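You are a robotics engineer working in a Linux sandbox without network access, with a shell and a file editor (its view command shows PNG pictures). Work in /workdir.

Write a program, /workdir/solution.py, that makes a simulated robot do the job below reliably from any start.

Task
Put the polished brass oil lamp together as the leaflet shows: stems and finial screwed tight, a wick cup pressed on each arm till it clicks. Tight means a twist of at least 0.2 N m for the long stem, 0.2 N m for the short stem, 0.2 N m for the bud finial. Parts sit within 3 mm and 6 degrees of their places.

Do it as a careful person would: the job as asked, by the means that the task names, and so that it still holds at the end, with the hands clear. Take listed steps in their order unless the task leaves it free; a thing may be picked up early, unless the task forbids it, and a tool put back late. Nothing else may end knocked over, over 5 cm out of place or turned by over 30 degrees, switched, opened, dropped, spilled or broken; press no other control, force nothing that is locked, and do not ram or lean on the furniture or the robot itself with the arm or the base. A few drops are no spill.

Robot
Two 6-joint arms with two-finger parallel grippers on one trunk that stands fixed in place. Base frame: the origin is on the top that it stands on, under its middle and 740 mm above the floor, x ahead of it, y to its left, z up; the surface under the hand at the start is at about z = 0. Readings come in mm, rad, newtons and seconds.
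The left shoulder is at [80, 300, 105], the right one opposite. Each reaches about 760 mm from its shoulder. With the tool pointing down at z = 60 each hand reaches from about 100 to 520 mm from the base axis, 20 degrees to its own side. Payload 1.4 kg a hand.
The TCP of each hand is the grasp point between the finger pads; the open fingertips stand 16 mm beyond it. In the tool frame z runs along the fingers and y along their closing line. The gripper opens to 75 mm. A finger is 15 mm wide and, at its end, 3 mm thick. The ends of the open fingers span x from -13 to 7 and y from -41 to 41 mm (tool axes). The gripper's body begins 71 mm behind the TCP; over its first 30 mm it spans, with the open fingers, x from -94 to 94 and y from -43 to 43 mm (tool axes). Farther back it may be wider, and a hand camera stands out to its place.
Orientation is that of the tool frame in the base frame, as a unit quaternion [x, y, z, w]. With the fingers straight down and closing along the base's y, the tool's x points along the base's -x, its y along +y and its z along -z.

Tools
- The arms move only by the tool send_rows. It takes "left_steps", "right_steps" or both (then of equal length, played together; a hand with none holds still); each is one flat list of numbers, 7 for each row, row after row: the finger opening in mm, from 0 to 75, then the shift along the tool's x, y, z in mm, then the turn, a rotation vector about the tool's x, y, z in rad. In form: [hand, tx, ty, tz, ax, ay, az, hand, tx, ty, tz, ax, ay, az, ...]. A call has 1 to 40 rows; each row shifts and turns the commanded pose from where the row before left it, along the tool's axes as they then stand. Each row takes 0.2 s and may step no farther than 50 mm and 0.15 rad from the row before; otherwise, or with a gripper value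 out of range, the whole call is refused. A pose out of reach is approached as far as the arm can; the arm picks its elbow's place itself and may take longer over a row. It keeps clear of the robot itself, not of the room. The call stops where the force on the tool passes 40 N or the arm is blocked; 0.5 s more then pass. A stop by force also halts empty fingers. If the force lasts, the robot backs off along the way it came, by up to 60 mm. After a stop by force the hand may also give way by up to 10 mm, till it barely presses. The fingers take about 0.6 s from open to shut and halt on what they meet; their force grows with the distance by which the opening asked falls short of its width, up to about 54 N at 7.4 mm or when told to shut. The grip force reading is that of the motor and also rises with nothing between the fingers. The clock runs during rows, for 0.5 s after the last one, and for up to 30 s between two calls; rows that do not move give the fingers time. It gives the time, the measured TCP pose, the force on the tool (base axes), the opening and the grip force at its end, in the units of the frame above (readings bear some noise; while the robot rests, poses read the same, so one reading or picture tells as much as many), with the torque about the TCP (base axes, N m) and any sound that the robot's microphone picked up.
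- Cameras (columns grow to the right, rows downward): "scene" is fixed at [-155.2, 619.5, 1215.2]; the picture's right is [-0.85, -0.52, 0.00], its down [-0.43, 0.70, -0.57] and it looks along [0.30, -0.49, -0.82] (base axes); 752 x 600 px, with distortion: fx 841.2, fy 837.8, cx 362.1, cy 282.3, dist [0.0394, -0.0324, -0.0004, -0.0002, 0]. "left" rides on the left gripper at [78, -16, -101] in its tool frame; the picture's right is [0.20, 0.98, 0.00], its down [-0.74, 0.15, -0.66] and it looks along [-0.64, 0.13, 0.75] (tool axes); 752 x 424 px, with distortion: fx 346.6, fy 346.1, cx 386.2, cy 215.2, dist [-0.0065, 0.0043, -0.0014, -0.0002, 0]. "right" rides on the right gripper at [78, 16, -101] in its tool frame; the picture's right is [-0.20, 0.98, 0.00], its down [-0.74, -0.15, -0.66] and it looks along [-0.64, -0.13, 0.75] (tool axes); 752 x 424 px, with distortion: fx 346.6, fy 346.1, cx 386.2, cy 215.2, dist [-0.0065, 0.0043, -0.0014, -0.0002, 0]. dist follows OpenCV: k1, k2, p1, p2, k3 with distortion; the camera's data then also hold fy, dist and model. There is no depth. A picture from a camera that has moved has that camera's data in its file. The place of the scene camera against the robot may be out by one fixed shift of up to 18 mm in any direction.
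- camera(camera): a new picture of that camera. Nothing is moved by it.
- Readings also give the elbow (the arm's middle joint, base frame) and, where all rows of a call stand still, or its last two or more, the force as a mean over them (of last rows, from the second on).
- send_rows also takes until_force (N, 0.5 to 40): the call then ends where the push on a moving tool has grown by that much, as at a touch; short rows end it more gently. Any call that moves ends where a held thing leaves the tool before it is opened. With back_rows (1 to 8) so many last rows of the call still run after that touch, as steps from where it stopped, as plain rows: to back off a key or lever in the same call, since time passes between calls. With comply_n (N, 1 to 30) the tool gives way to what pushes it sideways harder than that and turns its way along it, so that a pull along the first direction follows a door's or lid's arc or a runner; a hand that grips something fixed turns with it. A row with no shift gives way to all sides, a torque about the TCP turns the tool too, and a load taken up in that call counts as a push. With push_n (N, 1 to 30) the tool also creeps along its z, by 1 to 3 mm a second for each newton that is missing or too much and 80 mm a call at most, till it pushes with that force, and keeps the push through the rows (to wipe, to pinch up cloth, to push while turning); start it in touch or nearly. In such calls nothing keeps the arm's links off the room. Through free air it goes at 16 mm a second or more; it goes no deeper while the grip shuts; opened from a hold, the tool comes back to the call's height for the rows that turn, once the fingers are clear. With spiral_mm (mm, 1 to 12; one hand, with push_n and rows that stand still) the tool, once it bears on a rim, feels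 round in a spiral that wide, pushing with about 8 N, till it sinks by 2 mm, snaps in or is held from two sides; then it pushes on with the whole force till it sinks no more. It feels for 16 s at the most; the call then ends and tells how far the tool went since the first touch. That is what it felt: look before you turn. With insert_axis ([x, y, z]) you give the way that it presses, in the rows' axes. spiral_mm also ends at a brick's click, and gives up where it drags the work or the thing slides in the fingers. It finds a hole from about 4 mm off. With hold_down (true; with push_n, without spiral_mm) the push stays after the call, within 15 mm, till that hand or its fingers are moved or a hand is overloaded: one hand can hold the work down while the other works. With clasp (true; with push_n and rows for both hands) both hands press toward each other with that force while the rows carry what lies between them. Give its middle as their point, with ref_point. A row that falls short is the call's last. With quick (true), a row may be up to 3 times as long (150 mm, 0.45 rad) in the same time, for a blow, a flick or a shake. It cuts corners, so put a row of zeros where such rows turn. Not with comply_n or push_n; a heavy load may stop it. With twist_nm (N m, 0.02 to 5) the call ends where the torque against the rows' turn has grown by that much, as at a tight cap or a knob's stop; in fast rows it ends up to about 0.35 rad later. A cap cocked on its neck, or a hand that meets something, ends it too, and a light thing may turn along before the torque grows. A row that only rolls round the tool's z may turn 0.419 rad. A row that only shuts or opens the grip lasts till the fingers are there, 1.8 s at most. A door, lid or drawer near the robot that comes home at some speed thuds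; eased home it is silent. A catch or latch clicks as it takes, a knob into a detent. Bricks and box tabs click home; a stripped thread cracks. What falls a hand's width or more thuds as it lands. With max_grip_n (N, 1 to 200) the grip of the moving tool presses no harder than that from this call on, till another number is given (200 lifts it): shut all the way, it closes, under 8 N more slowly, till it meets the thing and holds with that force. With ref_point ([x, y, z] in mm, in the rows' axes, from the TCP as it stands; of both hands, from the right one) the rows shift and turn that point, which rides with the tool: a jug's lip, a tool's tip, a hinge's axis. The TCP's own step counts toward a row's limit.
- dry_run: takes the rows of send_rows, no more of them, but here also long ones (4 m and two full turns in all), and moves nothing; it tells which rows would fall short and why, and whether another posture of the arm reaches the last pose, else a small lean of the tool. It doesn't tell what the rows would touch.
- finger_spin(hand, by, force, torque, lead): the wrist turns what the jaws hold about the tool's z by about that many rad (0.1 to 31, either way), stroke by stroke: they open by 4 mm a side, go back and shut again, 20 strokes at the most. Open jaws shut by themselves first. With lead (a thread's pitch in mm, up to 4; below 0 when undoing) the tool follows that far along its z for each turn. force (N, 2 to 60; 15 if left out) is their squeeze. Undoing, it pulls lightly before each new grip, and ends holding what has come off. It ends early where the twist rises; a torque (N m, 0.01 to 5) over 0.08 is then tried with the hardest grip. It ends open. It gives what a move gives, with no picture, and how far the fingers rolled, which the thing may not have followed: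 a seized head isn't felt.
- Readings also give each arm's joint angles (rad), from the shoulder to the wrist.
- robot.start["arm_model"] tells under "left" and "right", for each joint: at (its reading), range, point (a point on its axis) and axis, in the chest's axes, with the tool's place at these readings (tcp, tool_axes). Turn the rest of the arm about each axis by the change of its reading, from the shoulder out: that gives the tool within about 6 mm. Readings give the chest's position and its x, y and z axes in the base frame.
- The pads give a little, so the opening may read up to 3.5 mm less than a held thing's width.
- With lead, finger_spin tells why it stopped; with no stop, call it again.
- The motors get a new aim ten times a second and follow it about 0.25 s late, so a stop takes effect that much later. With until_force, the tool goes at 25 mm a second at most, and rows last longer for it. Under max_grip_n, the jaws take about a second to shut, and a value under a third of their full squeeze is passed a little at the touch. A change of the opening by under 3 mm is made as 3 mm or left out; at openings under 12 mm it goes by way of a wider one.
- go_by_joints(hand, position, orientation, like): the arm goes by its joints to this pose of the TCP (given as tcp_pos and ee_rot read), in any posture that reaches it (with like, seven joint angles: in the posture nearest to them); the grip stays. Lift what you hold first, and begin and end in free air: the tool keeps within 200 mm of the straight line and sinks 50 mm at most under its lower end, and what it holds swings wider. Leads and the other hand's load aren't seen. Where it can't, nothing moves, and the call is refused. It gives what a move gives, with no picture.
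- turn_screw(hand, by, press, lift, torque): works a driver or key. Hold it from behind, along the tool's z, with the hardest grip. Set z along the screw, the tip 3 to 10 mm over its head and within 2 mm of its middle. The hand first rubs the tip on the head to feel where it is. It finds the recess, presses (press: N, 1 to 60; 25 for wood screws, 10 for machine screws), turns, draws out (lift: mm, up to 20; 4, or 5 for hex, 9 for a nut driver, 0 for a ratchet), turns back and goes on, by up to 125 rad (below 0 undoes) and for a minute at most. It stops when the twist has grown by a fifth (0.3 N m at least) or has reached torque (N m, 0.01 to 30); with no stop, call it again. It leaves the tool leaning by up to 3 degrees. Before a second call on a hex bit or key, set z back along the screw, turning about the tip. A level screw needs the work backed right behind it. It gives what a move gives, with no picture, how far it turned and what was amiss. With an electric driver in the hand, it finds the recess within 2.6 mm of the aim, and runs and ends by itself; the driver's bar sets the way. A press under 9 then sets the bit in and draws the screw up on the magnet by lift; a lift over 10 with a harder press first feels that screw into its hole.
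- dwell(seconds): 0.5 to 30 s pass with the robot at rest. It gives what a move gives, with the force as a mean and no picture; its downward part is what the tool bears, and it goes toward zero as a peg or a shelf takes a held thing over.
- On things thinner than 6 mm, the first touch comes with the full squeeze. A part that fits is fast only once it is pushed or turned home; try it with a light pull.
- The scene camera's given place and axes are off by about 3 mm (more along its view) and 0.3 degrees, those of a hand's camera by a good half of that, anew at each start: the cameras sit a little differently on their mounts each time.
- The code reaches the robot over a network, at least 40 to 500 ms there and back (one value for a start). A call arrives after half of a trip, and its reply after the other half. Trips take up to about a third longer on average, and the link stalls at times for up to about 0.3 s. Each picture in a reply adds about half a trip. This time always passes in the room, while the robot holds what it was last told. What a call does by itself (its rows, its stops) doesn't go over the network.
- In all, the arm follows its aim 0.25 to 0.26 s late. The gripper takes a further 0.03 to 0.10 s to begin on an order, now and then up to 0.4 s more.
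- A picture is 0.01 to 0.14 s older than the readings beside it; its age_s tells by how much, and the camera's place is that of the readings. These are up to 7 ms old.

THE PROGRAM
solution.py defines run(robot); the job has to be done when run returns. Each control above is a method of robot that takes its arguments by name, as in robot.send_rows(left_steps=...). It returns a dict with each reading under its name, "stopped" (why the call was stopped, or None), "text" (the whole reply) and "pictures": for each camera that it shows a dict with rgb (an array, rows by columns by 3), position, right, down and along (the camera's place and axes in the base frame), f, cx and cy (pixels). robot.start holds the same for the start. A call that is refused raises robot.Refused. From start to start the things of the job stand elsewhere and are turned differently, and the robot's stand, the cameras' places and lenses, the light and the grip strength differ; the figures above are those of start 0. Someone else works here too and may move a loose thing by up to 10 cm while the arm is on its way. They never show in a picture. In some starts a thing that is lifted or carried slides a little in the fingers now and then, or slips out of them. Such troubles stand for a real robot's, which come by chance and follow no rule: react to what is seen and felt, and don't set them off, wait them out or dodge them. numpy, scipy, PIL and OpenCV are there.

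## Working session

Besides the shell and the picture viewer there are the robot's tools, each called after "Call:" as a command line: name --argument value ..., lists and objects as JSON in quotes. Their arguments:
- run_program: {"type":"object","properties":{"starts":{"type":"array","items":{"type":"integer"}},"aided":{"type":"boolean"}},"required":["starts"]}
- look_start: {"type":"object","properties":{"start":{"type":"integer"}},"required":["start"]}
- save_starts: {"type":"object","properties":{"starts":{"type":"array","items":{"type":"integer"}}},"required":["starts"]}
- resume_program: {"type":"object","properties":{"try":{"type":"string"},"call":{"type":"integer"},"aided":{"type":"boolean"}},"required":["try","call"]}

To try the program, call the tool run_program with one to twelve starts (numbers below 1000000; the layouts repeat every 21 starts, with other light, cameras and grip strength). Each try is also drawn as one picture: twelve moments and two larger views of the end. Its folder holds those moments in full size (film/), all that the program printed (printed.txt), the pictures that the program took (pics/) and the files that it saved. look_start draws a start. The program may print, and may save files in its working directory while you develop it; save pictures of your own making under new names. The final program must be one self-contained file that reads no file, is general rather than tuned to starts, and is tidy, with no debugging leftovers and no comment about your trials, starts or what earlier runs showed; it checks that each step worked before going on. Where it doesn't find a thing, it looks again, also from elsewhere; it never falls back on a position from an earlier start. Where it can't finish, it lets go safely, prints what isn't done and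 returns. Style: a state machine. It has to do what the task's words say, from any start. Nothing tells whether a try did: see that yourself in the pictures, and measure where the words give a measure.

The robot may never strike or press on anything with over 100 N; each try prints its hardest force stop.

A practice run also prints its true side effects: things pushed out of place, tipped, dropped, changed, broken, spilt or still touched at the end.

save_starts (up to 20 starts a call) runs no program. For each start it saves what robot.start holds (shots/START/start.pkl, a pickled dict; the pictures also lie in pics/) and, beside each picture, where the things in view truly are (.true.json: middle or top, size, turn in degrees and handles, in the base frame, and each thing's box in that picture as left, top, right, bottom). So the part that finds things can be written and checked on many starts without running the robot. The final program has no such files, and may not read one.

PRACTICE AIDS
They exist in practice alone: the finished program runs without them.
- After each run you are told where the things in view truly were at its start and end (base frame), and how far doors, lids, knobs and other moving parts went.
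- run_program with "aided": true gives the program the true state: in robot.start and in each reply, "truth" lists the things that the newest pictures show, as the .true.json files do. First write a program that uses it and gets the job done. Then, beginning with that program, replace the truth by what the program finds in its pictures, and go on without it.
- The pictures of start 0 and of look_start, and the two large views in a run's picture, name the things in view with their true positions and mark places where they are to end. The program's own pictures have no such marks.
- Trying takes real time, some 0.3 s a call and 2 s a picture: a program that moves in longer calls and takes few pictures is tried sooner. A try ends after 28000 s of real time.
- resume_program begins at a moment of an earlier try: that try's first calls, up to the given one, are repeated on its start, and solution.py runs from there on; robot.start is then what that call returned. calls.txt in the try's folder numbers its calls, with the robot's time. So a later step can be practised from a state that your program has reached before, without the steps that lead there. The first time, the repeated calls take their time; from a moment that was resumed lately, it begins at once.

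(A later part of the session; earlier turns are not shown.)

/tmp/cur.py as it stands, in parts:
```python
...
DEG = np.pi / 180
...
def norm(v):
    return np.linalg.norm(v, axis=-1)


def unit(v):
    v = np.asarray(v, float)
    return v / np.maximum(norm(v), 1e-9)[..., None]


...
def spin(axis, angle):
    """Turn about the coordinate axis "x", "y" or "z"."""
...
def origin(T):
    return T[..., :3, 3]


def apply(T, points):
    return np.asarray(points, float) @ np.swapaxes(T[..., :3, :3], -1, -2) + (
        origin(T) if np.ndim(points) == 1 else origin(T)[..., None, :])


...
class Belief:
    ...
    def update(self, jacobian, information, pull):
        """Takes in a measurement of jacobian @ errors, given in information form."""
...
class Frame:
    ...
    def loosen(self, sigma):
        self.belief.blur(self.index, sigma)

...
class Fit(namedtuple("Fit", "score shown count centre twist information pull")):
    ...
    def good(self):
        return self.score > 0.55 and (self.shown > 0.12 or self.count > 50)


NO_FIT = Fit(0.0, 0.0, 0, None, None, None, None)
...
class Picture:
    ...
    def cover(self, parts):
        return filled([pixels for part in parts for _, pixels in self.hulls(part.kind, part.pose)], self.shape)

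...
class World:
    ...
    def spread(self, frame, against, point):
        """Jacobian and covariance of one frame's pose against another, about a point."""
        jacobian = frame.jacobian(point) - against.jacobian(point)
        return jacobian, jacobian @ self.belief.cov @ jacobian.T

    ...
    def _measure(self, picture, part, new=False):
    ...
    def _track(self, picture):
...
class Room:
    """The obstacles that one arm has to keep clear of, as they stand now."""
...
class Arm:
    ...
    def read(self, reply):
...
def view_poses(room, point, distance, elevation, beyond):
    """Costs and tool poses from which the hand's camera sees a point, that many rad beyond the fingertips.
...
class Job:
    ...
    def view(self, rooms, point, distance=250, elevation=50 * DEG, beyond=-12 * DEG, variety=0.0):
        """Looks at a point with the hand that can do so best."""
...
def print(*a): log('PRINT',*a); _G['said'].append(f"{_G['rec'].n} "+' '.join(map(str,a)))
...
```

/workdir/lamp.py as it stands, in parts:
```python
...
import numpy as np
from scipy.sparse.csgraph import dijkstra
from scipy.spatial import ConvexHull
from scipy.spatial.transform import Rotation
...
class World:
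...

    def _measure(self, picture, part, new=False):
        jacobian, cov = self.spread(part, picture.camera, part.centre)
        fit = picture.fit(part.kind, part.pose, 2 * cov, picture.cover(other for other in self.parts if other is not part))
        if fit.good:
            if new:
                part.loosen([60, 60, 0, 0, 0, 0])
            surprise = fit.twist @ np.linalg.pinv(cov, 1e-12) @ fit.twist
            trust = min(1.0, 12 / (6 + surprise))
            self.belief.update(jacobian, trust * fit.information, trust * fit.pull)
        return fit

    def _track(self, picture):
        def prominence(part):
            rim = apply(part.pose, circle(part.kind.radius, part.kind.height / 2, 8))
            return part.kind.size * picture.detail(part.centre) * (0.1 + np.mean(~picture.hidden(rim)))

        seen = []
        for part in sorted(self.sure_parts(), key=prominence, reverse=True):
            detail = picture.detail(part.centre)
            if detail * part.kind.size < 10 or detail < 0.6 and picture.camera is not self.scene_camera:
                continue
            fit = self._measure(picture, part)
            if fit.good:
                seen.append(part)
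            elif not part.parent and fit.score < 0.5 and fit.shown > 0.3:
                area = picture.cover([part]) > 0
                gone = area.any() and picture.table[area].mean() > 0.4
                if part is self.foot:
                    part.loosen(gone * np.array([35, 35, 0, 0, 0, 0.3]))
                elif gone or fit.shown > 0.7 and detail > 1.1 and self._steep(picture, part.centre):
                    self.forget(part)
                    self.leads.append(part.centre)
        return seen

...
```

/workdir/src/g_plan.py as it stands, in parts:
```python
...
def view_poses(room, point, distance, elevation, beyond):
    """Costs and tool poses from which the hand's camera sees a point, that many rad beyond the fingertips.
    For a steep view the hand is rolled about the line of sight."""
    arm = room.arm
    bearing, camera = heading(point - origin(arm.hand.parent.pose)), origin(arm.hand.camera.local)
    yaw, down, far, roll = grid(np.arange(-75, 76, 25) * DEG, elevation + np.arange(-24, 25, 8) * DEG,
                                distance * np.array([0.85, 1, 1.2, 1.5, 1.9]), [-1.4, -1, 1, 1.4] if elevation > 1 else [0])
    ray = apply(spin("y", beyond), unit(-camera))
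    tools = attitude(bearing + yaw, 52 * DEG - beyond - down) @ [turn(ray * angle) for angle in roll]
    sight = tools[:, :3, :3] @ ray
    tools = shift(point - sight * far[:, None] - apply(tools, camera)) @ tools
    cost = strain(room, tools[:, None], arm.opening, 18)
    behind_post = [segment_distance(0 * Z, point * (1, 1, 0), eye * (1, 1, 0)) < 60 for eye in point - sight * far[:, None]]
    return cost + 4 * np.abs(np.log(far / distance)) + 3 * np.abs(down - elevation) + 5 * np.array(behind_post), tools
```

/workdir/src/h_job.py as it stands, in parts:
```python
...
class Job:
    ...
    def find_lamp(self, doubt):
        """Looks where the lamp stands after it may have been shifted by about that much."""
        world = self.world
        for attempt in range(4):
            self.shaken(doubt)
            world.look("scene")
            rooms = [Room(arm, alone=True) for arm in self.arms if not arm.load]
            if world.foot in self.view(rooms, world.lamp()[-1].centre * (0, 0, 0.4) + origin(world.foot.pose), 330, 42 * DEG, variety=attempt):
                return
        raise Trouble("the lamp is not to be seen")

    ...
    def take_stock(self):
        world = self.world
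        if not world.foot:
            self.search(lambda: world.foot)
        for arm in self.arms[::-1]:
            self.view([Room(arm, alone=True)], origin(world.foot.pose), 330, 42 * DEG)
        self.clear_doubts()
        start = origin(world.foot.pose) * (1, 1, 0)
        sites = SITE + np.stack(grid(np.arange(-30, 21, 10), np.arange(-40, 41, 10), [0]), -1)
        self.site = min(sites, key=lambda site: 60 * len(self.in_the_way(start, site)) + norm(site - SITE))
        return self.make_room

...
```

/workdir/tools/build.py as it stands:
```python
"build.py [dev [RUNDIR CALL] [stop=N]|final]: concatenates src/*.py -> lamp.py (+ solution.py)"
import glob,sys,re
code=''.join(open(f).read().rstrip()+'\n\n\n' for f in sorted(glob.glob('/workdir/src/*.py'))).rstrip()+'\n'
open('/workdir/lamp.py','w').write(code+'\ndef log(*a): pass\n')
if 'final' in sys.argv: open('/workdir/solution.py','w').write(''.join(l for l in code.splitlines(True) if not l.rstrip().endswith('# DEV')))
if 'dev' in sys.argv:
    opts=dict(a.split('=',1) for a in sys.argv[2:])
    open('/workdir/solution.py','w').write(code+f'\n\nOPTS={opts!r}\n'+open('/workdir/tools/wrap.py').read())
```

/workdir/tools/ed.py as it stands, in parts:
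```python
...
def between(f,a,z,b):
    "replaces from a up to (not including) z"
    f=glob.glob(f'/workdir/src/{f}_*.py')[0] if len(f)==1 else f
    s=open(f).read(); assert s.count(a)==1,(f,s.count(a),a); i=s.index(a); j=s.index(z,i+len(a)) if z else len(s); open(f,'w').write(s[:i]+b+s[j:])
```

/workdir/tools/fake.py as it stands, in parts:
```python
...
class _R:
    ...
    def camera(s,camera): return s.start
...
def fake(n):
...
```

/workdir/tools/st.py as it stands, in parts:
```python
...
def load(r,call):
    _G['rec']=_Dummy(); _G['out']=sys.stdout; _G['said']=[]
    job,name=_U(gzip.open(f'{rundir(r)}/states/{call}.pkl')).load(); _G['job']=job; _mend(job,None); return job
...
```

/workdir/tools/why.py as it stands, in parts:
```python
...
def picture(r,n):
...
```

```bash
cd /workdir; tools/e <<'E'
sub('a','from scipy.sparse.csgraph import dijkstra\n','')
sub('g','[-1.4, -1, 1, 1.4] if elevation > 1','[-1.4, -1, 0, 1, 1.4] if elevation > 1')
between('e','    def _measure(self','    def _track(','''    def _measure(self, picture, part, new=False):
        """Fits a part and takes the fit in if it is good. The wider the search, the better it has to be."""
        jacobian, cov = self.spread(part, picture.camera, part.centre)
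        fit = picture.fit(part.kind, part.pose, 2 * cov, picture.cover(other for other in self.parts if other is not part))
        if fit.good:
            surprise = fit.twist @ np.linalg.pinv(cov, 1e-12) @ fit.twist
            if new:
                part.loosen([60, 60, 0, 0, 0, 0])
            elif np.trace(cov[:3, :3]) > 6 ** 2 and fit.score < 0.9 - 0.35 * fit.shown * (surprise < 16):
                return NO_FIT
            trust = min(1.0, 12 / (6 + surprise))
            self.belief.update(jacobian, trust * fit.information, trust * fit.pull)
        return fit

''')
sub('h','''            self.view([Room(arm, alone=True)], origin(world.foot.pose), 330, 42 * DEG)
''','''            for variety in (0, 2, 4):
                if world.foot in self.view([Room(arm, alone=True)], origin(world.foot.pose), 330, 58 * DEG, variety=variety):
                    break
''')
sub('h','origin(world.foot.pose), 330, 42 * DEG, variety=attempt)','origin(world.foot.pose), 330, (58, 42)[attempt % 2] * DEG, variety=attempt)')
E
tools/py <<'E'
TR=[];FA=[]
for i in (0,1):
    a,b=pickle.load(open(f'/tmp/fs{i}.pkl','rb')); TR+=a; FA+=b
F=[f for f in FA if f]
_bi.print(len(FA),len(F),[ (f[1],np.round(f[2:],2).tolist()) for f in F if not f[3]<0.9-0.35*f[4]*(f[6]<16)])
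_bi.print('scene rejected',[(t[0],t[1],t[3],np.round(t[4:],2).tolist()) for t in TR if t[2] and t[5]<0.9-0.35*t[6]*(t[-1]<16)],len([t for t in TR if t[2]]))
exec(open('/workdir/tools/fake.py').read())
for n in range(21):
    job=fake(n); s=''
    for arm in job.arms:
        c,t=view_poses(Room(arm,alone=True),origin(job.world.foot.pose),330,58*DEG,-12*DEG); i=c.argmin(); e=origin(t[i]@arm.hand.camera.local)-origin(job.world.foot.pose)
        s+=f' {arm.side} cost {c[i]:.1f} el {np.arcsin(unit(e)[2])/DEG:.0f} d {norm(e):.0f}'
    _bi.print(n,origin(job.world.foot.pose),s)
E
```

```text
2072 86 [('foot', [33.21, 1.0, 0.12, 138.0, 29.77]), ('cup', [7.95, 0.95, 0.2, 20.0, 5.66]), ('star', [6.29, 0.85, 0.18, 34.0, 12.69]), ('dish', [36.86, 1.0, 0.28, 116.0, 52.57]), ('foot', [33.11, 0.96, 0.17, 120.0, 58.51]), ('foot', [10.12, 0.93, 0.07, 88.0, 75.92]), ('star', [18.1, 0.92, 0.31, 52.0, 21.15]), ('foot', [33.21, 1.0, 0.25, 146.0, 38.72]), ('foot', [32.58, 0.91, 0.55, 226.0, 49.31]), ('foot', [32.58, 0.91, 0.47, 175.0, 68.32]), ('star', [12.41, 0.84, 0.19, 38.0, 6.12]), ('large', [8.18, 1.0, 0.17, 17.0, 21.05]), ('dish', [37.71, 1.0, 0.19, 93.0, 52.71]), ('dish', [34.67, 1.0, 0.17, 88.0, 22.83]), ('dish', [34.67, 0.95, 0.39, 84.0, 32.36]), ('dish', [34.67, 0.71, 0.55, 119.0, 13.78])]
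scene rejected [('031.12', 8, 'large', [14.73, 0.87, 1.0, 62.0, 24.22])] 88
0 [322.  39.   0.]  left cost 0.4 el 34 d 330 right cost 0.2 el 34 d 330
1 [344. 129.   0.]  left cost 0.4 el 34 d 330 right cost 0.2 el 34 d 330
2 [479. 106.   0.]  left cost 0.1 el 34 d 330 right cost 0.2 el 34 d 330
3 [379. 219.   0.]  left cost 0.4 el 34 d 330 right cost 0.2 el 34 d 330
4 [502. 339.   0.]  left cost 0.2 el 34 d 330 right cost 0.4 el 34 d 330
5 [298. 180.   0.]  left cost 1.0 el 34 d 330 right cost 0.3 el 34 d 330
6 [379. 196.   0.]  left cost 0.4 el 34 d 330 right cost 0.3 el 34 d 330
7 [426. 113.   0.]  left cost 0.3 el 34 d 330 right cost 0.2 el 34 d 330
8 [ 342. -168.    0.]  left cost 0.2 el 34 d 330 right cost 0.5 el 34 d 330
9 [342.  70.   0.]  left cost 0.4 el 34 d 330 right cost 0.1 el 34 d 330
10 [436.  39.   0.]  left cost 0.2 el 34 d 330 right cost 0.2 el 34 d 330
11 [189. 123.   0.]  left cost 1.7 el 42 d 330 right cost 0.3 el 34 d 330
12 [269. 137.   0.]  left cost 1.1 el 42 d 330 right cost 0.2 el 34 d 330
13 [372. 107.   0.]  left cost 0.4 el 34 d 330 right cost 0.2 el 34 d 330
14 [343.  29.   0.]  left cost 0.4 el 34 d 330 right cost 0.2 el 34 d 330
15 [401. 108.   0.]  left cost 0.3 el 34 d 330 right cost 0.2 el 34 d 330
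16 [468.  10.   0.]  left cost 0.2 el 34 d 330 right cost 0.2 el 34 d 330
17 [370. 100.   0.]  left cost 0.4 el 34 d 330 right cost 0.2 el 34 d 330
18 [389. 169.   0.]  left cost 0.3 el 34 d 330 right cost 0.2 el 34 d 330
19 [379. 209.   0.]  left cost 0.4 el 34 d 330 right cost 0.2 el 34 d 330
20 [394. 117.   0.]  left cost 0.3 el 34 d 330 right cost 0.2 el 34 d 330
```

```bash
cd /workdir; tools/e <<'E'
sub('g','[-1.4, -1, 0, 1, 1.4] if elevation > 1 else [0]','[-1.4, -1, 1, 1.4] if elevation > 0.7 else [0]')
sub('g','ray = apply(spin("y", beyond), unit(-camera))','ray = apply(spin("y", -beyond), unit(-camera))')
sub('h','elevation=50 * DEG, beyond=-12 * DEG','elevation=32 * DEG, beyond=12 * DEG')
sub('h','330, 58 * DEG, variety=variety','330, 38 * DEG, variety=variety')
sub('h','330, (58, 42)[attempt % 2] * DEG, variety=attempt','330, variety=attempt')
sub('h','215, 66 * DEG','215, 42 * DEG')
E
grep -n "self.view(" src/h_job.py
(timeout 550 python tools/kmock.py 0 5 1 1 > /tmp/k1.txt 2>&1 &  timeout 550 python tools/kmock.py 10 15 1 1 > /tmp/k2.txt 2>&1; wait); cat /tmp/k1.txt /tmp/k2.txt
```

```text
81:        self.view([Room(arm, alone=True) for arm in self.arms], point, 230 if before else 250, variety=3.0 * bool(before))
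127:        return self.view([Room(self.arm.other)], point, 250, elevation, 0.0, variety + 0.3 * self.failures[self.stage])
139:            if world.foot in self.view(rooms, world.lamp()[-1].centre * (0, 0, 0.4) + origin(world.foot.pose), 330, variety=attempt):
154:            seen = self.view([Room(arm, alone=True) for arm in self.arms], star.centre, 215, 42 * DEG, variety=0.7 * attempt)
184:                if world.foot in self.view([Room(arm, alone=True)], origin(world.foot.pose), 330, 38 * DEG, variety=variety):
727:                seen += self.view([Room(arm, alone=True)], world.foot.centre + 135 * Z, 270, 36 * DEG, 0.0, 2.0 * attempt)
0 OK puts 1 cpu 21 
1 OK puts 3 cpu 25 
2 OK puts 6 cpu 38 
3 OK puts 4 cpu 23 
4 OK puts 4 cpu 18 
10 OK puts 4 cpu 38 
11 OK puts 3 cpu 27 
12 OK puts 6 cpu 36 
13 OK puts 3 cpu 32 
14 OK puts 1 cpu 18 
```

```bash
cd /workdir; tools/e <<'E'
sub('g','tools[:, None], arm.opening, 18)','tools[:, None], 75, 18)')
E
python tools/build.py dev; rm -rf /tmp/src034; cp -r src /tmp/src034; df -h /workdir | tail -1; du -sh runs
```

```text
/dev/vda        252G  9.2G   73G  12% /
7.5G	runs
```

Call:
run_program --starts '[33,35,24,29,34,37,38,39]' --aided true

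```text
start 33: the program ran to its end; ended at 1921 s after 1176 calls; force stops 0; side effects: none; picture: runs/034_start33/film.png
truly, at the start (base frame, mm): lamp foot middle [269.0, 137.0, 46.0], turned 85.0 degrees; wide drip dish middle [382.0, 306.0, 10.0], turned -108.0 degrees; large bead middle [263.0, 4.0, 14.0], turned 4.0 degrees; five-armed ring middle [424.0, -289.0, 12.0], turned 167.0 degrees; small bead middle [334.0, -44.0, 10.0], turned 14.0 degrees; small star dish middle [550.0, 308.0, 11.0], turned -69.0 degrees; long stem middle [250.0, 445.0, 14.0], turned -178.0 degrees; short stem middle [417.0, -39.0, 13.0], turned -29.0 degrees; bud finial middle [270.0, -84.0, 13.0], turned 68.0 degrees; wick cup middle [445.0, -147.0, 11.0], turned -174.0 degrees; wick cup middle [292.0, -297.0, 11.0], turned -3.0 degrees; wick cup middle [200.0, -333.0, 11.0], turned 164.0 degrees; wick cup middle [411.0, 121.0, 11.0], turned 3.0 degrees; wick cup middle [117.0, -51.0, 11.0], turned 156.0 degrees; leaflet middle [682.0, -39.0, 133.0], turned -86.0 degrees
truly, at the end (base frame, mm): lamp foot middle [256.0, 4.0, 46.0], turned 162.0 degrees; wide drip dish middle [256.0, 4.0, 44.0], turned -169.0 degrees; large bead middle [256.0, 5.0, 68.0], turned 1.0 degrees; five-armed ring middle [255.0, 11.0, 144.0], turned -162.0 degrees; small bead middle [256.0, 5.0, 166.0], turned -32.0 degrees; small star dish middle [257.0, 4.0, 225.0], turned -90.0 degrees; long stem middle [256.0, 4.0, 133.0], turned 81.0 degrees; short stem middle [256.0, 4.0, 210.0], turned 106.0 degrees; bud finial middle [256.0, 4.0, 263.0], turned -100.0 degrees; wick cup middle [189.0, 5.0, 157.0], turned -152.0 degrees; wick cup middle [311.0, -36.0, 157.0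], turned 160.0 degrees; wick cup middle [312.0, 44.0, 157.0], turned 167.0 degrees; wick cup middle [236.0, 70.0, 157.0], turned -40.0 degrees; wick cup middle [235.0, -60.0, 157.0], turned 125.0 degrees
93 pick: the bud finial slipped out of the fingers
left 0 calls 1176 cpu 122 wall 2615

start 35: the program ran to its end; ended at 2185 s after 1158 calls; force stops 0; side effects: none; picture: runs/034_start35/film.png
truly, at the start (base frame, mm): lamp foot middle [343.0, 29.0, 46.0], turned -1.0 degrees; wide drip dish middle [203.0, 415.0, 10.0], turned -46.0 degrees; large bead middle [406.0, 179.0, 14.0], turned -177.0 degrees; five-armed ring middle [367.0, -201.0, 12.0], turned -29.0 degrees; small bead middle [340.0, 191.0, 10.0], turned 112.0 degrees; small star dish middle [405.0, 289.0, 11.0], turned 71.0 degrees; long stem middle [335.0, 527.0, 14.0], turned -100.0 degrees; short stem middle [475.0, 54.0, 13.0], turned 50.0 degrees; bud finial middle [544.0, -318.0, 13.0], turned 84.0 degrees; wick cup middle [552.0, -143.0, 11.0], turned -15.0 degrees; wick cup middle [293.0, -367.0, 11.0], turned -33.0 degrees; wick cup middle [176.0, -92.0, 11.0], turned 107.0 degrees; wick cup middle [513.0, -16.0, 11.0], turned 154.0 degrees; wick cup middle [241.0, 201.0, 11.0], turned 104.0 degrees; leaflet middle [664.0, 143.0, 133.0], turned -88.0 degrees
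truly, at the end (base frame, mm): lamp foot middle [280.0, -3.0, 46.0], turned -36.0 degrees; wide drip dish middle [280.0, -2.0, 44.0], turned -79.0 degrees; large bead middle [280.0, -2.0, 68.0], turned 127.0 degrees; five-armed ring middle [277.0, -8.0, 144.0], turned -32.0 degrees; small bead middle [281.0, -3.0, 166.0], turned 89.0 degrees; small star dish middle [280.0, -3.0, 225.0], turned 39.0 degrees; long stem middle [280.0, -3.0, 133.0], turned 87.0 degrees; short stem middle [280.0, -3.0, 210.0], turned 108.0 degrees; bud finial middle [280.0, -3.0, 263.0], turned -118.0 degrees; wick cup middle [325.0, -54.0, 157.0], turned 68.0 degrees; wick cup middle [343.0, 24.0, 157.0], turned -8.0 degrees; wick cup middle [245.0, -60.0, 157.0], turned 136.0 degrees; wick cup middle [215.0, 14.0, 157.0], turned 155.0 degrees; wick cup middle [275.0, 65.0, 157.0], turned 111.0 degrees
108 pick: the drip dish is not where it was seen
394 pick: the small bead slipped out of the fingers
left 0 calls 1158 cpu 131 wall 2800

start 24: the program ran to its end; ended at 1800 s after 1148 calls; force stops 0; side effects: none; picture: runs/034_start24/film.png
truly, at the start (base frame, mm): lamp foot middle [379.0, 219.0, 46.0], turned 177.0 degrees; wide drip dish middle [132.0, 494.0, 10.0], turned 88.0 degrees; large bead middle [242.0, 375.0, 14.0], turned 75.0 degrees; five-armed ring middle [454.0, -9.0, 12.0], turned 100.0 degrees; small bead middle [368.0, 357.0, 10.0], turned 23.0 degrees; small star dish middle [302.0, 520.0, 11.0], turned 119.0 degrees; long stem middle [493.0, 383.0, 14.0], turned -122.0 degrees; short stem middle [529.0, 519.0, 13.0], turned 161.0 degrees; bud finial middle [184.0, -150.0, 13.0], turned -123.0 degrees; wick cup middle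 [296.0, -21.0, 11.0], turned 5.0 degrees; wick cup middle [404.0, -186.0, 11.0], turned -117.0 degrees; wick cup middle [153.0, 180.0, 11.0], turned -94.0 degrees; wick cup middle [492.0, -279.0, 11.0], turned -76.0 degrees; wick cup middle [364.0, -249.0, 11.0], turned -15.0 degrees; leaflet middle [662.0, 242.0, 133.0], turned -93.0 degrees
truly, at the end (base frame, mm): lamp foot middle [249.0, 3.0, 46.0], turned 139.0 degrees; wide drip dish middle [249.0, 3.0, 44.0], turned 36.0 degrees; large bead middle [248.0, 3.0, 68.0], turned -103.0 degrees; five-armed ring middle [254.0, 7.0, 144.0], turned 126.0 degrees; small bead middle [249.0, 3.0, 166.0], turned -64.0 degrees; small star dish middle [249.0, 3.0, 225.0], turned -18.0 degrees; long stem middle [249.0, 3.0, 133.0], turned 81.0 degrees; short stem middle [249.0, 3.0, 210.0], turned 66.0 degrees; bud finial middle [249.0, 3.0, 263.0], turned -101.0 degrees; wick cup middle [228.0, 68.0, 157.0], turned -96.0 degrees; wick cup middle [181.0, 3.0, 157.0], turned -109.0 degrees; wick cup middle [228.0, -61.0, 157.0], turned -95.0 degrees; wick cup middle [304.0, 43.0, 157.0], turned -79.0 degrees; wick cup middle [304.0, -37.0, 157.0], turned 117.0 degrees

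left 0 calls 1148 cpu 118 wall 2463

start 29: the program ran to its end; ended at 1666 s after 1078 calls; force stops 0; side effects: none; picture: runs/034_start29/film.png
truly, at the start (base frame, mm): lamp foot middle [342.0, -168.0, 46.0], turned 7.0 degrees; wide drip dish middle [307.0, 222.0, 10.0], turned -29.0 degrees; large bead middle [438.0, 49.0, 14.0], turned -153.0 degrees; five-armed ring middle [471.0, -601.0, 12.0], turned 41.0 degrees; small bead middle [115.0, 33.0, 10.0], turned -68.0 degrees; small star dish middle [508.0, -51.0, 11.0], turned -101.0 degrees; long stem middle [527.0, 165.0, 14.0], turned 57.0 degrees; short stem middle [493.0, -229.0, 13.0], turned 114.0 degrees; bud finial middle [483.0, -423.0, 13.0], turned -72.0 degrees; wick cup middle [197.0, -394.0, 11.0], turned -137.0 degrees; wick cup middle [189.0, -512.0, 11.0], turned 146.0 degrees; wick cup middle [203.0, -166.0, 11.0], turned -78.0 degrees; wick cup middle [413.0, -453.0, 11.0], turned -160.0 degrees
truly, at the end (base frame, mm): lamp foot middle [270.0, 9.0, 46.0], turned -4.0 degrees; wide drip dish middle [271.0, 9.0, 44.0], turned -25.0 degrees; large bead middle [270.0, 9.0, 68.0], turned 180.0 degrees; five-armed ring middle [276.0, 11.0, 144.0], turned 118.0 degrees; small bead middle [270.0, 8.0, 166.0], turned -101.0 degrees; small star dish middle [271.0, 9.0, 225.0], turned -98.0 degrees; long stem middle [270.0, 9.0, 133.0], turned 133.0 degrees; short stem middle [270.0, 9.0, 210.0], turned -150.0 degrees; bud finial middle [270.0, 9.0, 263.0], turned -120.0 degrees; wick cup middle [319.0, -39.0, 157.0], turned 66.0 degrees; wick cup middle [258.0, 75.0, 157.0], turned 174.0 degrees; wick cup middle [330.0, 40.0, 157.0], turned -23.0 degrees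; wick cup middle [240.0, -53.0, 157.0], turned -129.0 degrees; wick cup middle [203.0, 18.0, 157.0], turned -96.0 degrees

left 0 calls 1078 cpu 113 wall 2355

start 34: the program ran to its end; ended at 2021 s after 1168 calls; force stops 0; side effects: none; picture: runs/034_start34/film.png
truly, at the start (base frame, mm): lamp foot middle [372.0, 107.0, 46.0], turned 179.0 degrees; wide drip dish middle [249.0, 444.0, 10.0], turned 103.0 degrees; large bead middle [548.0, 346.0, 14.0], turned 87.0 degrees; five-armed ring middle [459.0, -197.0, 12.0], turned -102.0 degrees; small bead middle [224.0, 236.0, 10.0], turned 105.0 degrees; small star dish middle [465.0, 505.0, 11.0], turned -34.0 degrees; long stem middle [516.0, 160.0, 14.0], turned -3.0 degrees; short stem middle [473.0, 351.0, 13.0], turned -142.0 degrees; bud finial middle [552.0, 1.0, 13.0], turned -66.0 degrees; wick cup middle [405.0, 265.0, 11.0], turned 110.0 degrees; wick cup middle [206.0, 158.0, 11.0], turned 79.0 degrees; wick cup middle [272.0, -44.0, 11.0], turned -51.0 degrees; wick cup middle [453.0, -394.0, 11.0], turned 78.0 degrees; wick cup middle [174.0, -246.0, 11.0], turned -173.0 degrees; leaflet middle [697.0, 109.0, 133.0], turned -90.0 degrees
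truly, at the end (base frame, mm): lamp foot middle [275.0, 2.0, 46.0], turned 172.0 degrees; wide drip dish middle [275.0, 1.0, 44.0], turned -42.0 degrees; large bead middle [275.0, 2.0, 68.0], turned -25.0 degrees; five-armed ring middle [268.0, 2.0, 144.0], turned -94.0 degrees; small bead middle [275.0, 2.0, 166.0], turned 44.0 degrees; small star dish middle [275.0, 1.0, 225.0], turned -93.0 degrees; long stem middle [275.0, 2.0, 133.0], turned 109.0 degrees; short stem middle [275.0, 2.0, 210.0], turned 37.0 degrees; bud finial middle [275.0, 2.0, 263.0], turned -127.0 degrees; wick cup middle [207.0, 6.0, 157.0], turned 76.0 degrees; wick cup middle [258.0, 67.0, 157.0], turned 115.0 degrees; wick cup middle [250.0, -62.0, 157.0], turned -42.0 degrees; wick cup middle [327.0, -42.0, 157.0], turned -174.0 degrees; wick cup middle [332.0, 38.0, 157.0], turned -161.0 degrees

left 0 calls 1168 cpu 126 wall 2699

start 37: the program ran to its end; ended at 1838 s after 1151 calls; force stops 0; side effects: none; picture: runs/034_start37/film.png
truly, at the start (base frame, mm): lamp foot middle [468.0, 10.0, 46.0], turned -69.0 degrees; wide drip dish middle [339.0, 460.0, 10.0], turned -145.0 degrees; large bead middle [425.0, 302.0, 14.0], turned 3.0 degrees; five-armed ring middle [477.0, -231.0, 12.0], turned -107.0 degrees; small bead middle [250.0, 79.0, 10.0], turned 65.0 degrees; small star dish middle [459.0, 194.0, 11.0], turned -47.0 degrees; long stem middle [329.0, 170.0, 14.0], turned -79.0 degrees; short stem middle [233.0, 195.0, 13.0], turned -78.0 degrees; bud finial middle [419.0, -403.0, 13.0], turned 83.0 degrees; wick cup middle [221.0, -254.0, 11.0], turned -109.0 degrees; wick cup middle [291.0, -246.0, 11.0], turned 88.0 degrees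; wick cup middle [286.0, -75.0, 11.0], turned -115.0 degrees; wick cup middle [270.0, 11.0, 11.0], turned -99.0 degrees; wick cup middle [111.0, -106.0, 11.0], turned 120.0 degrees; leaflet middle [700.0, 39.0, 133.0], turned -91.0 degrees
truly, at the end (base frame, mm): lamp foot middle [289.0, -5.0, 46.0], turned -145.0 degrees; wide drip dish middle [288.0, -6.0, 44.0], turned 165.0 degrees; large bead middle [288.0, -5.0, 68.0], turned -40.0 degrees; five-armed ring middle [287.0, 1.0, 144.0], turned -165.0 degrees; small bead middle [289.0, -5.0, 166.0], turned 90.0 degrees; small star dish middle [289.0, -5.0, 225.0], turned -91.0 degrees; long stem middle [289.0, -5.0, 133.0], turned 126.0 degrees; short stem middle [289.0, -5.0, 210.0], turned 128.0 degrees; bud finial middle [289.0, -5.0, 263.0], turned -116.0 degrees; wick cup middle [346.0, 32.0, 157.0], turned -133.0 degrees; wick cup middle [221.0, -2.0, 157.0], turned 84.0 degrees; wick cup middle [265.0, -69.0, 157.0], turned -88.0 degrees; wick cup middle [271.0, 60.0, 157.0], turned 164.0 degrees
62 pick: the wick cup is not where it was seen
left 0 calls 1151 cpu 115 wall 2641

start 38: the program ran to its end; ended at 1878 s after 1131 calls; force stops 0; side effects: none; picture: runs/034_start38/film.png
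truly, at the start (base frame, mm): lamp foot middle [370.0, 100.0, 46.0], turned -90.0 degrees; wide drip dish middle [168.0, 425.0, 10.0], turned 75.0 degrees; large bead middle [209.0, 188.0, 14.0], turned 24.0 degrees; five-armed ring middle [462.0, -133.0, 12.0], turned -105.0 degrees; small bead middle [237.0, 86.0, 10.0], turned 101.0 degrees; small star dish middle [328.0, 413.0, 11.0], turned 179.0 degrees; long stem middle [377.0, 273.0, 14.0], turned 161.0 degrees; short stem middle [278.0, 530.0, 13.0], turned -176.0 degrees; bud finial middle [495.0, -270.0, 13.0], turned -87.0 degrees; wick cup middle [119.0, -14.0, 11.0], turned 40.0 degrees; wick cup middle [272.0, -37.0, 11.0], turned 75.0 degrees; wick cup middle [397.0, -312.0, 11.0], turned -42.0 degrees; wick cup middle [503.0, 79.0, 11.0], turned 133.0 degrees; wick cup middle [204.0, -133.0, 11.0], turned 174.0 degrees; leaflet middle [673.0, 104.0, 133.0], turned -88.0 degrees
truly, at the end (base frame, mm): lamp foot middle [272.0, 0.0, 46.0], turned -100.0 degrees; wide drip dish middle [273.0, -1.0, 44.0], turned 41.0 degrees; large bead middle [272.0, 0.0, 68.0], turned -11.0 degrees; five-armed ring middle [266.0, 0.0, 144.0], turned -93.0 degrees; small bead middle [272.0, 0.0, 166.0], turned 150.0 degrees; small star dish middle [272.0, 0.0, 225.0], turned 123.0 degrees; long stem middle [272.0, 0.0, 133.0], turned 111.0 degrees; short stem middle [272.0, 0.0, 210.0], turned 124.0 degrees; bud finial middle [272.0, 0.0, 263.0], turned -130.0 degrees; wick cup middle [255.0, 65.0, 157.0], turned -137.0 degrees; wick cup middle [205.0, 4.0, 157.0], turned 20.0 degrees; wick cup middle [330.0, 36.0, 157.0], turned -128.0 degrees; wick cup middle [325.0, -43.0, 157.0], turned -173.0 degrees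; wick cup middle [248.0, -64.0, 157.0], turned 142.0 degrees

left 0 calls 1131 cpu 123 wall 2538

start 39: the program ran to its end; ended at 2067 s after 1141 calls; force stops 0; side effects: none; picture: runs/034_start39/film.png
truly, at the start (base frame, mm): lamp foot middle [389.0, 169.0, 46.0], turned 140.0 degrees; wide drip dish middle [165.0, 478.0, 10.0], turned -27.0 degrees; large bead middle [418.0, 313.0, 14.0], turned -8.0 degrees; five-armed ring middle [452.0, -46.0, 12.0], turned -93.0 degrees; small bead middle [343.0, 429.0, 10.0], turned -106.0 degrees; small star dish middle [538.0, 583.0, 11.0], turned 41.0 degrees; long stem middle [278.0, 355.0, 14.0], turned -10.0 degrees; short stem middle [300.0, 547.0, 13.0], turned 5.0 degrees; wick cup middle [165.0, 12.0, 11.0], turned -14.0 degrees; wick cup middle [297.0, 4.0, 11.0], turned -49.0 degrees; wick cup middle [133.0, -95.0, 11.0], turned 142.0 degrees; wick cup middle [224.0, 179.0, 11.0], turned 136.0 degrees; wick cup middle [451.0, -220.0, 11.0], turned 131.0 degrees; leaflet middle [648.0, 170.0, 133.0], turned -91.0 degrees
truly, at the end (base frame, mm): lamp foot middle [268.0, 6.0, 46.0], turned 112.0 degrees; wide drip dish middle [268.0, 5.0, 44.0], turned -82.0 degrees; large bead middle [268.0, 6.0, 68.0], turned -114.0 degrees; five-armed ring middle [262.0, 6.0, 144.0], turned -94.0 degrees; small bead middle [269.0, 6.0, 166.0], turned 125.0 degrees; small star dish middle [268.0, 6.0, 225.0], turned -20.0 degrees; long stem middle [268.0, 6.0, 133.0], turned 124.0 degrees; short stem middle [268.0, 6.0, 210.0], turned 100.0 degrees; bud finial middle [268.0, 6.0, 263.0], turned -119.0 degrees; wick cup middle [201.0, 10.0, 157.0], turned -8.0 degrees; wick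 cup middle [327.0, 41.0, 157.0], turned -169.0 degrees; wick cup middle [243.0, -58.0, 157.0], turned 99.0 degrees; wick cup middle [253.0, 71.0, 157.0], turned 164.0 degrees; wick cup middle [321.0, -39.0, 157.0], turned -132.0 degrees

left 0 calls 1141 cpu 109 wall 2755
```

```bash
cd /workdir; python tools/turns.py 034; for s in 33 35 24 29 34 37 38 39; do echo == $s; grep -E "star in hand|check star| over " runs/034_start$s/trace.txt | cut -c1-150; grep -c "REPLY.*snap" runs/034_start$s/trace.txt; done; cat tools/turns.py; cat tools/twists.py
```

```text
034_24  | Ll 1080 T 1093 T 1093 | Sl 1093/1075 T 1103/1098 T 1104/1098 T 1104/1098 | Fr 1104/1098/2167 T 1104/1101/2173 T 1105/1100/2174 | end 1104/1101/2173
034_29  | Ll 1081 T 1089 T 1089 | Sr 1089/1077 F 1105/1097 T 1106/1100 T 1106/1100 | Fr 1106/1100/2166 T 1106/1102/2173 T 1106/1102/2174 | end 1106/1102/2174
034_33  | Ll 1080 T 1091 T 1091 | Sl 1091/1079 T 1103/1097 T 1103/1099 T 1103/1099 | Fr 1103/1099/2170 T 1103/1100/2172 T 1103/1100/2172 | end 1103/1099/2173
034_34  | Ll 1085 T 1091 T 1092 | Sl 1092/1079 T 1106/1089 T 1107/1102 T 1107/1102 | Fr 1107/1101/2168 T 1108/1101/2175 T 1108/1101/2176 | end 1107/1102/2176
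034_35  | Ll 1082 T 1084 T 1083 | Sl 1084/1080 T 1107/1095 T 1107/1095 T 1107/1095 | Fr 1107/1095/2171 T 1107/1100/2174 T 1107/1100/2174 | end 1107/1100/2174
034_37  | Ll 1082 T 1093 T 1092 | Sl 1092/1079 F 1104/1099 T 1105/1100 T 1105/1100 | Fr 1105/1100/2165 T 1105/1101/2173 T 1105/1101/2173 | end 1104/1101/2172
034_38  | Ll 1083 T 1093 T 1093 | Sl 1094/1080 T 1106/1094 F 1106/1099 T 1106/1099 | Fr 1106/1099/2169 T 1107/1100/2174 T 1107/1101/2174 | end 1106/1101/2175
034_39  | Ll 179 F 235 F 291 | Ll 1084 T 1093 T 1094 | Sl 1094/1080 T 1108/1104 T 1108/1105 T 1108/1105 | Fr 1108/1105/2166 T 1109/1105/2173 T 1109/1105/2173 | end 1108/1106/2173
== 33
 666 star in hand 0.69 foot:162 ring:-162 star:-89 long:81 short:106
 669 star in hand 0.79 foot:162 ring:-162 star:-90 long:81 short:106
 673 STATE check star t=1136.6 cpu=89
 680 check star [ 0.3 -0.4 -0.7] -2.87 False foot:162 ring:-162 star:-91 long:81 short:106
 694 star in hand 1.29 foot:162 ring:-162 star:-89 long:81 short:106
 697 star in hand -0.93 foot:162 ring:-162 star:-90 long:81 short:106
 701 STATE check star t=1178.5 cpu=91
 708 check star [ 0.  -0.5 -0.5] -0.94 False foot:162 ring:-162 star:-89 long:81 short:106
1174 over ['large'] 0.68 foot:162 ring:-162 star:-90 long:81 short:106 finial:-100
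5
== 35
 627 star in hand -2.79 foot:-36 ring:-31 star:31 long:87 short:113
 630 star in hand 0.14 foot:-36 ring:-31 star:33 long:87 short:113
 634 STATE check star t=1256.0 cpu=87
 644 check star [-0.1  0.4 -0.7] -10.42 False foot:-36 ring:-31 star:33 long:87 short:113
 657 star in hand 0.04 foot:-36 ring:-31 star:44 long:87 short:113
 660 star in hand -0.33 foot:-36 ring:-31 star:44 long:87 short:113
 664 STATE check star t=1312.5 cpu=89
 672 check star [ 0.3  0.  -0.6] 0.21 False foot:-36 ring:-31 star:44 long:87 short:113
1156 over ['large'] -2.88 foot:-36 ring:-32 star:39 long:87 short:108 finial:-118
5
== 24
 627 star in hand -1.88 foot:139 ring:126 star:-20 long:81 short:69
 630 star in hand -1.68 foot:139 ring:126 star:-19 long:81 short:69
 634 STATE check star t=1018.6 cpu=77
 641 check star [ 0.5 -0.4 -1.1] -1.73 False foot:139 ring:126 star:-17 long:81 short:69
 655 star in hand 0.08 foot:139 ring:126 star:-15 long:81 short:69
 658 star in hand -0.04 foot:139 ring:126 star:-15 long:81 short:69
 662 STATE check star t=1056.5 cpu=79
 670 check star [ 0.2 -0.2 -0.7] 0.20 False foot:139 ring:126 star:-15 long:81 short:69
1146 over ['large'] 0.58 foot:139 ring:126 star:-18 long:81 short:66 finial:-101
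5
== 29
 557 star in hand -0.37 foot:-4 ring:119 star:-96 long:133 short:-148
 560 star in hand -0.27 foot:-4 ring:119 star:-96 long:133 short:-148
 564 STATE check star t=881.3 cpu=63
 570 check star [ 0.  -0.3 -1.1] -0.27 False foot:-4 ring:119 star:-95 long:133 short:-148
1075 over ['large'] -0.56 foot:-4 ring:118 star:-98 long:133 short:-150 finial:-120
5
== 34
 587 star in hand 2.35 foot:172 ring:-93 star:-92 long:109 short:37
 590 star in hand 1.41 foot:172 ring:-93 star:-93 long:109 short:38
 594 STATE check star t=1040.7 cpu=79
 601 check star [ 0.4  0.2 -0.9] -3.22 False foot:172 ring:-93 star:-95 long:109 short:38
 617 star in hand -0.30 foot:172 ring:-93 star:-91 long:109 short:38
 620 star in hand 0.09 foot:172 ring:-93 star:-91 long:109 short:38
 624 STATE check star t=1085.0 cpu=82
 631 check star [-0.4 -0.  -0.8] -0.10 False foot:172 ring:-93 star:-92 long:109 short:38
1166 over ['large'] 0.23 foot:172 ring:-94 star:-93 long:109 short:37 finial:-127
5
== 37
 589 star in hand -2.78 ring:-164 star:-88 long:126 short:129
 592 star in hand 0.78 ring:-164 star:-86 long:126 short:129
 596 STATE check star t=985.6 cpu=78
 607 check star [ 0.  -0.4 -1.1] 4.13 False foot:-144 ring:-164 star:-86 long:126 short:129
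 627 star in hand -0.30 ring:-164 star:-91 long:126 short:129
 630 star in hand -0.86 ring:-164 star:-90 long:126 short:129
 634 STATE check star t=1041.5 cpu=80
 641 check star [-0.   0.6 -0.8] 0.32 False foot:-144 ring:-164 star:-90 long:126 short:129
1149 over ['large'] 1.93 foot:-145 ring:-165 star:-91 long:126 short:128 finial:-116
5
== 38
 619 star in hand -1.02 foot:-100 ring:-93 star:125 long:111 short:126
 622 star in hand -0.55 foot:-100 ring:-93 star:125 long:111 short:126
 626 STATE check star t=1071.0 cpu=84
 633 check star [-0.2  0.3 -1.2] 0.21 False foot:-100 ring:-93 star:125 long:111 short:126
1129 over ['large'] 0.18 foot:-100 ring:-93 star:123 long:111 short:124 finial:-130
5
== 39
 578 star in hand 0.69 foot:112 ring:-94 star:-17 long:124 short:101
 581 star in hand -0.01 foot:112 ring:-94 star:-17 long:124 short:101
 585 STATE check star t=1093.8 cpu=66
 592 check star [ 0.3  0.2 -1. ] 2.88 False foot:112 ring:-94 star:-17 long:124 short:101
 608 star in hand -0.34 foot:112 ring:-94 star:-19 long:124 short:101
 611 star in hand -1.38 foot:112 ring:-94 star:-19 long:124 short:101
 615 STATE check star t=1149.3 cpu=68
 622 check star [-0.3 -0.1 -1.1] 2.51 False foot:112 ring:-94 star:-17 long:124 short:101
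 639 star in hand 0.23 foot:112 ring:-94 star:-19 long:124 short:101
 642 star in hand -0.06 foot:112 ring:-94 star:-19 long:124 short:101
 646 STATE check star t=1204.2 cpu=70
 653 check star [-0.1  0.1 -0.8] 1.17 False foot:112 ring:-94 star:-19 long:124 short:101
1138 over ['large'] 1.92 foot:112 ring:-94 star:-20 long:124 short:100 finial:-119
5
"total turn of each thread (truth) since it engaged, after every stroke that met its twist or was slow"
import sys,glob,pickle,re,numpy as np
N={'lamp foot':'foot','long stem':'long','short stem':'short','bud finial':'finial'}; B={'long':'foot','short':'long','finial':'short'}
for d in sorted(sum([glob.glob(f'/workdir/runs/{int(r):03d}_*') for r in sys.argv[1:]],[])):
    L=pickle.load(open(d+'/log.pkl','rb')); Y={}; y={}; side={}
    for n,k,e in L:
        y=dict(y,**{N[t['name']]:t['yaw'] for t in e.get('truth') or [] if t['name'] in N}); Y[e['n']]=y; side[e['n']]='l' if 'left_steps' in k else 'r'
    T=open(d+'/trace.txt').read().splitlines(); eng={}; out=''; cur=None
    def tot(p,n): return -np.unwrap([Y[i][p]-Y[i][B[p]] for i in range(eng[p],n+1)],period=360)[[0,-1]]@[-1,1]
    for l in T:
        a=l.split()
        if len(a)<2 or not a[0].isdigit(): continue
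        if a[1]=='STATE': cur=a[3]
        if a[1]=='enter' and cur in B: eng[cur]=int(a[0])
        if a[1]=='stroke' and cur in B and a[3] in('True','False') and (a[3]=='True' or a[2]!='0.15'):
            n=int(a[0]); out+=(f' | {cur[0].upper()}{side[n]}' if a[2]=='0.15' else ' '+a[3][0])+' '+'/'.join('%.0f'%tot(p,n) for p in B if p in eng)
    n=max(Y); print(d[-11:].replace('start','').split('/')[-1],out,'| end','/'.join('%.0f'%tot(p,n) for p in B if p in eng))
"star-ring twist (truth) at: last star check (est), 5 strokes before snug, snug, tight, look_over (est); short's turn in its tightening"
import sys,glob,re
def w(a): return (a+36)%72-36
for f in sorted(sum([glob.glob(f'/workdir/runs/{int(r):03d}_*/trace.txt') for r in sys.argv[1:]],[])):
    L=[l for l in open(f) if 'ring:' in l]
    Y=lambda l:{k:int(v) for k,v in re.findall(r'(\w+):(-?\d+)',l)}
    tw=lambda l:w(Y(l)['star']-Y(l)['ring']) if 'star:' in l else None
    c=[l for l in L if 'check star' in l]; s=[l for l in L if ' stroke ' in l and 'finial:' in l]; o=[l for l in L if ' over ' in l]
    if not c or not s: continue
    k=[i for i,l in enumerate(s) if 'True' in l][0]
    sh=[l for l in L if ' stroke ' in l and 'finial:' not in l and 'short:' in l]; j=[i for i,l in enumerate(sh) if 'True' in l][0]
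    print(f.split('/')[-2],'check',tw(c[-1]),'est %.1f'%(float(c[-1].split(']')[1].split()[0])+2*(f.split('/')[-2]>'031')),'| before',tw(s[k-5]),'snug',tw(s[k]),'then',[(l.split()[2],l.split()[3][0],round(float(l.split()[4])),tw(l),Y(l)['short']-Y(s[k])['short']) for l in s[k+1:k+3]],
      '| over',[(tw(l),l.split(']')[1].split()[0]) for l in o[:1]],'| short',[(l.split()[2],l.split()[3][0],round(float(l.split()[4])),Y(l)['short']-Y(sh[j])['short'],Y(l)['long']-Y(sh[j])['long']) for l in sh[j+1:]])
```

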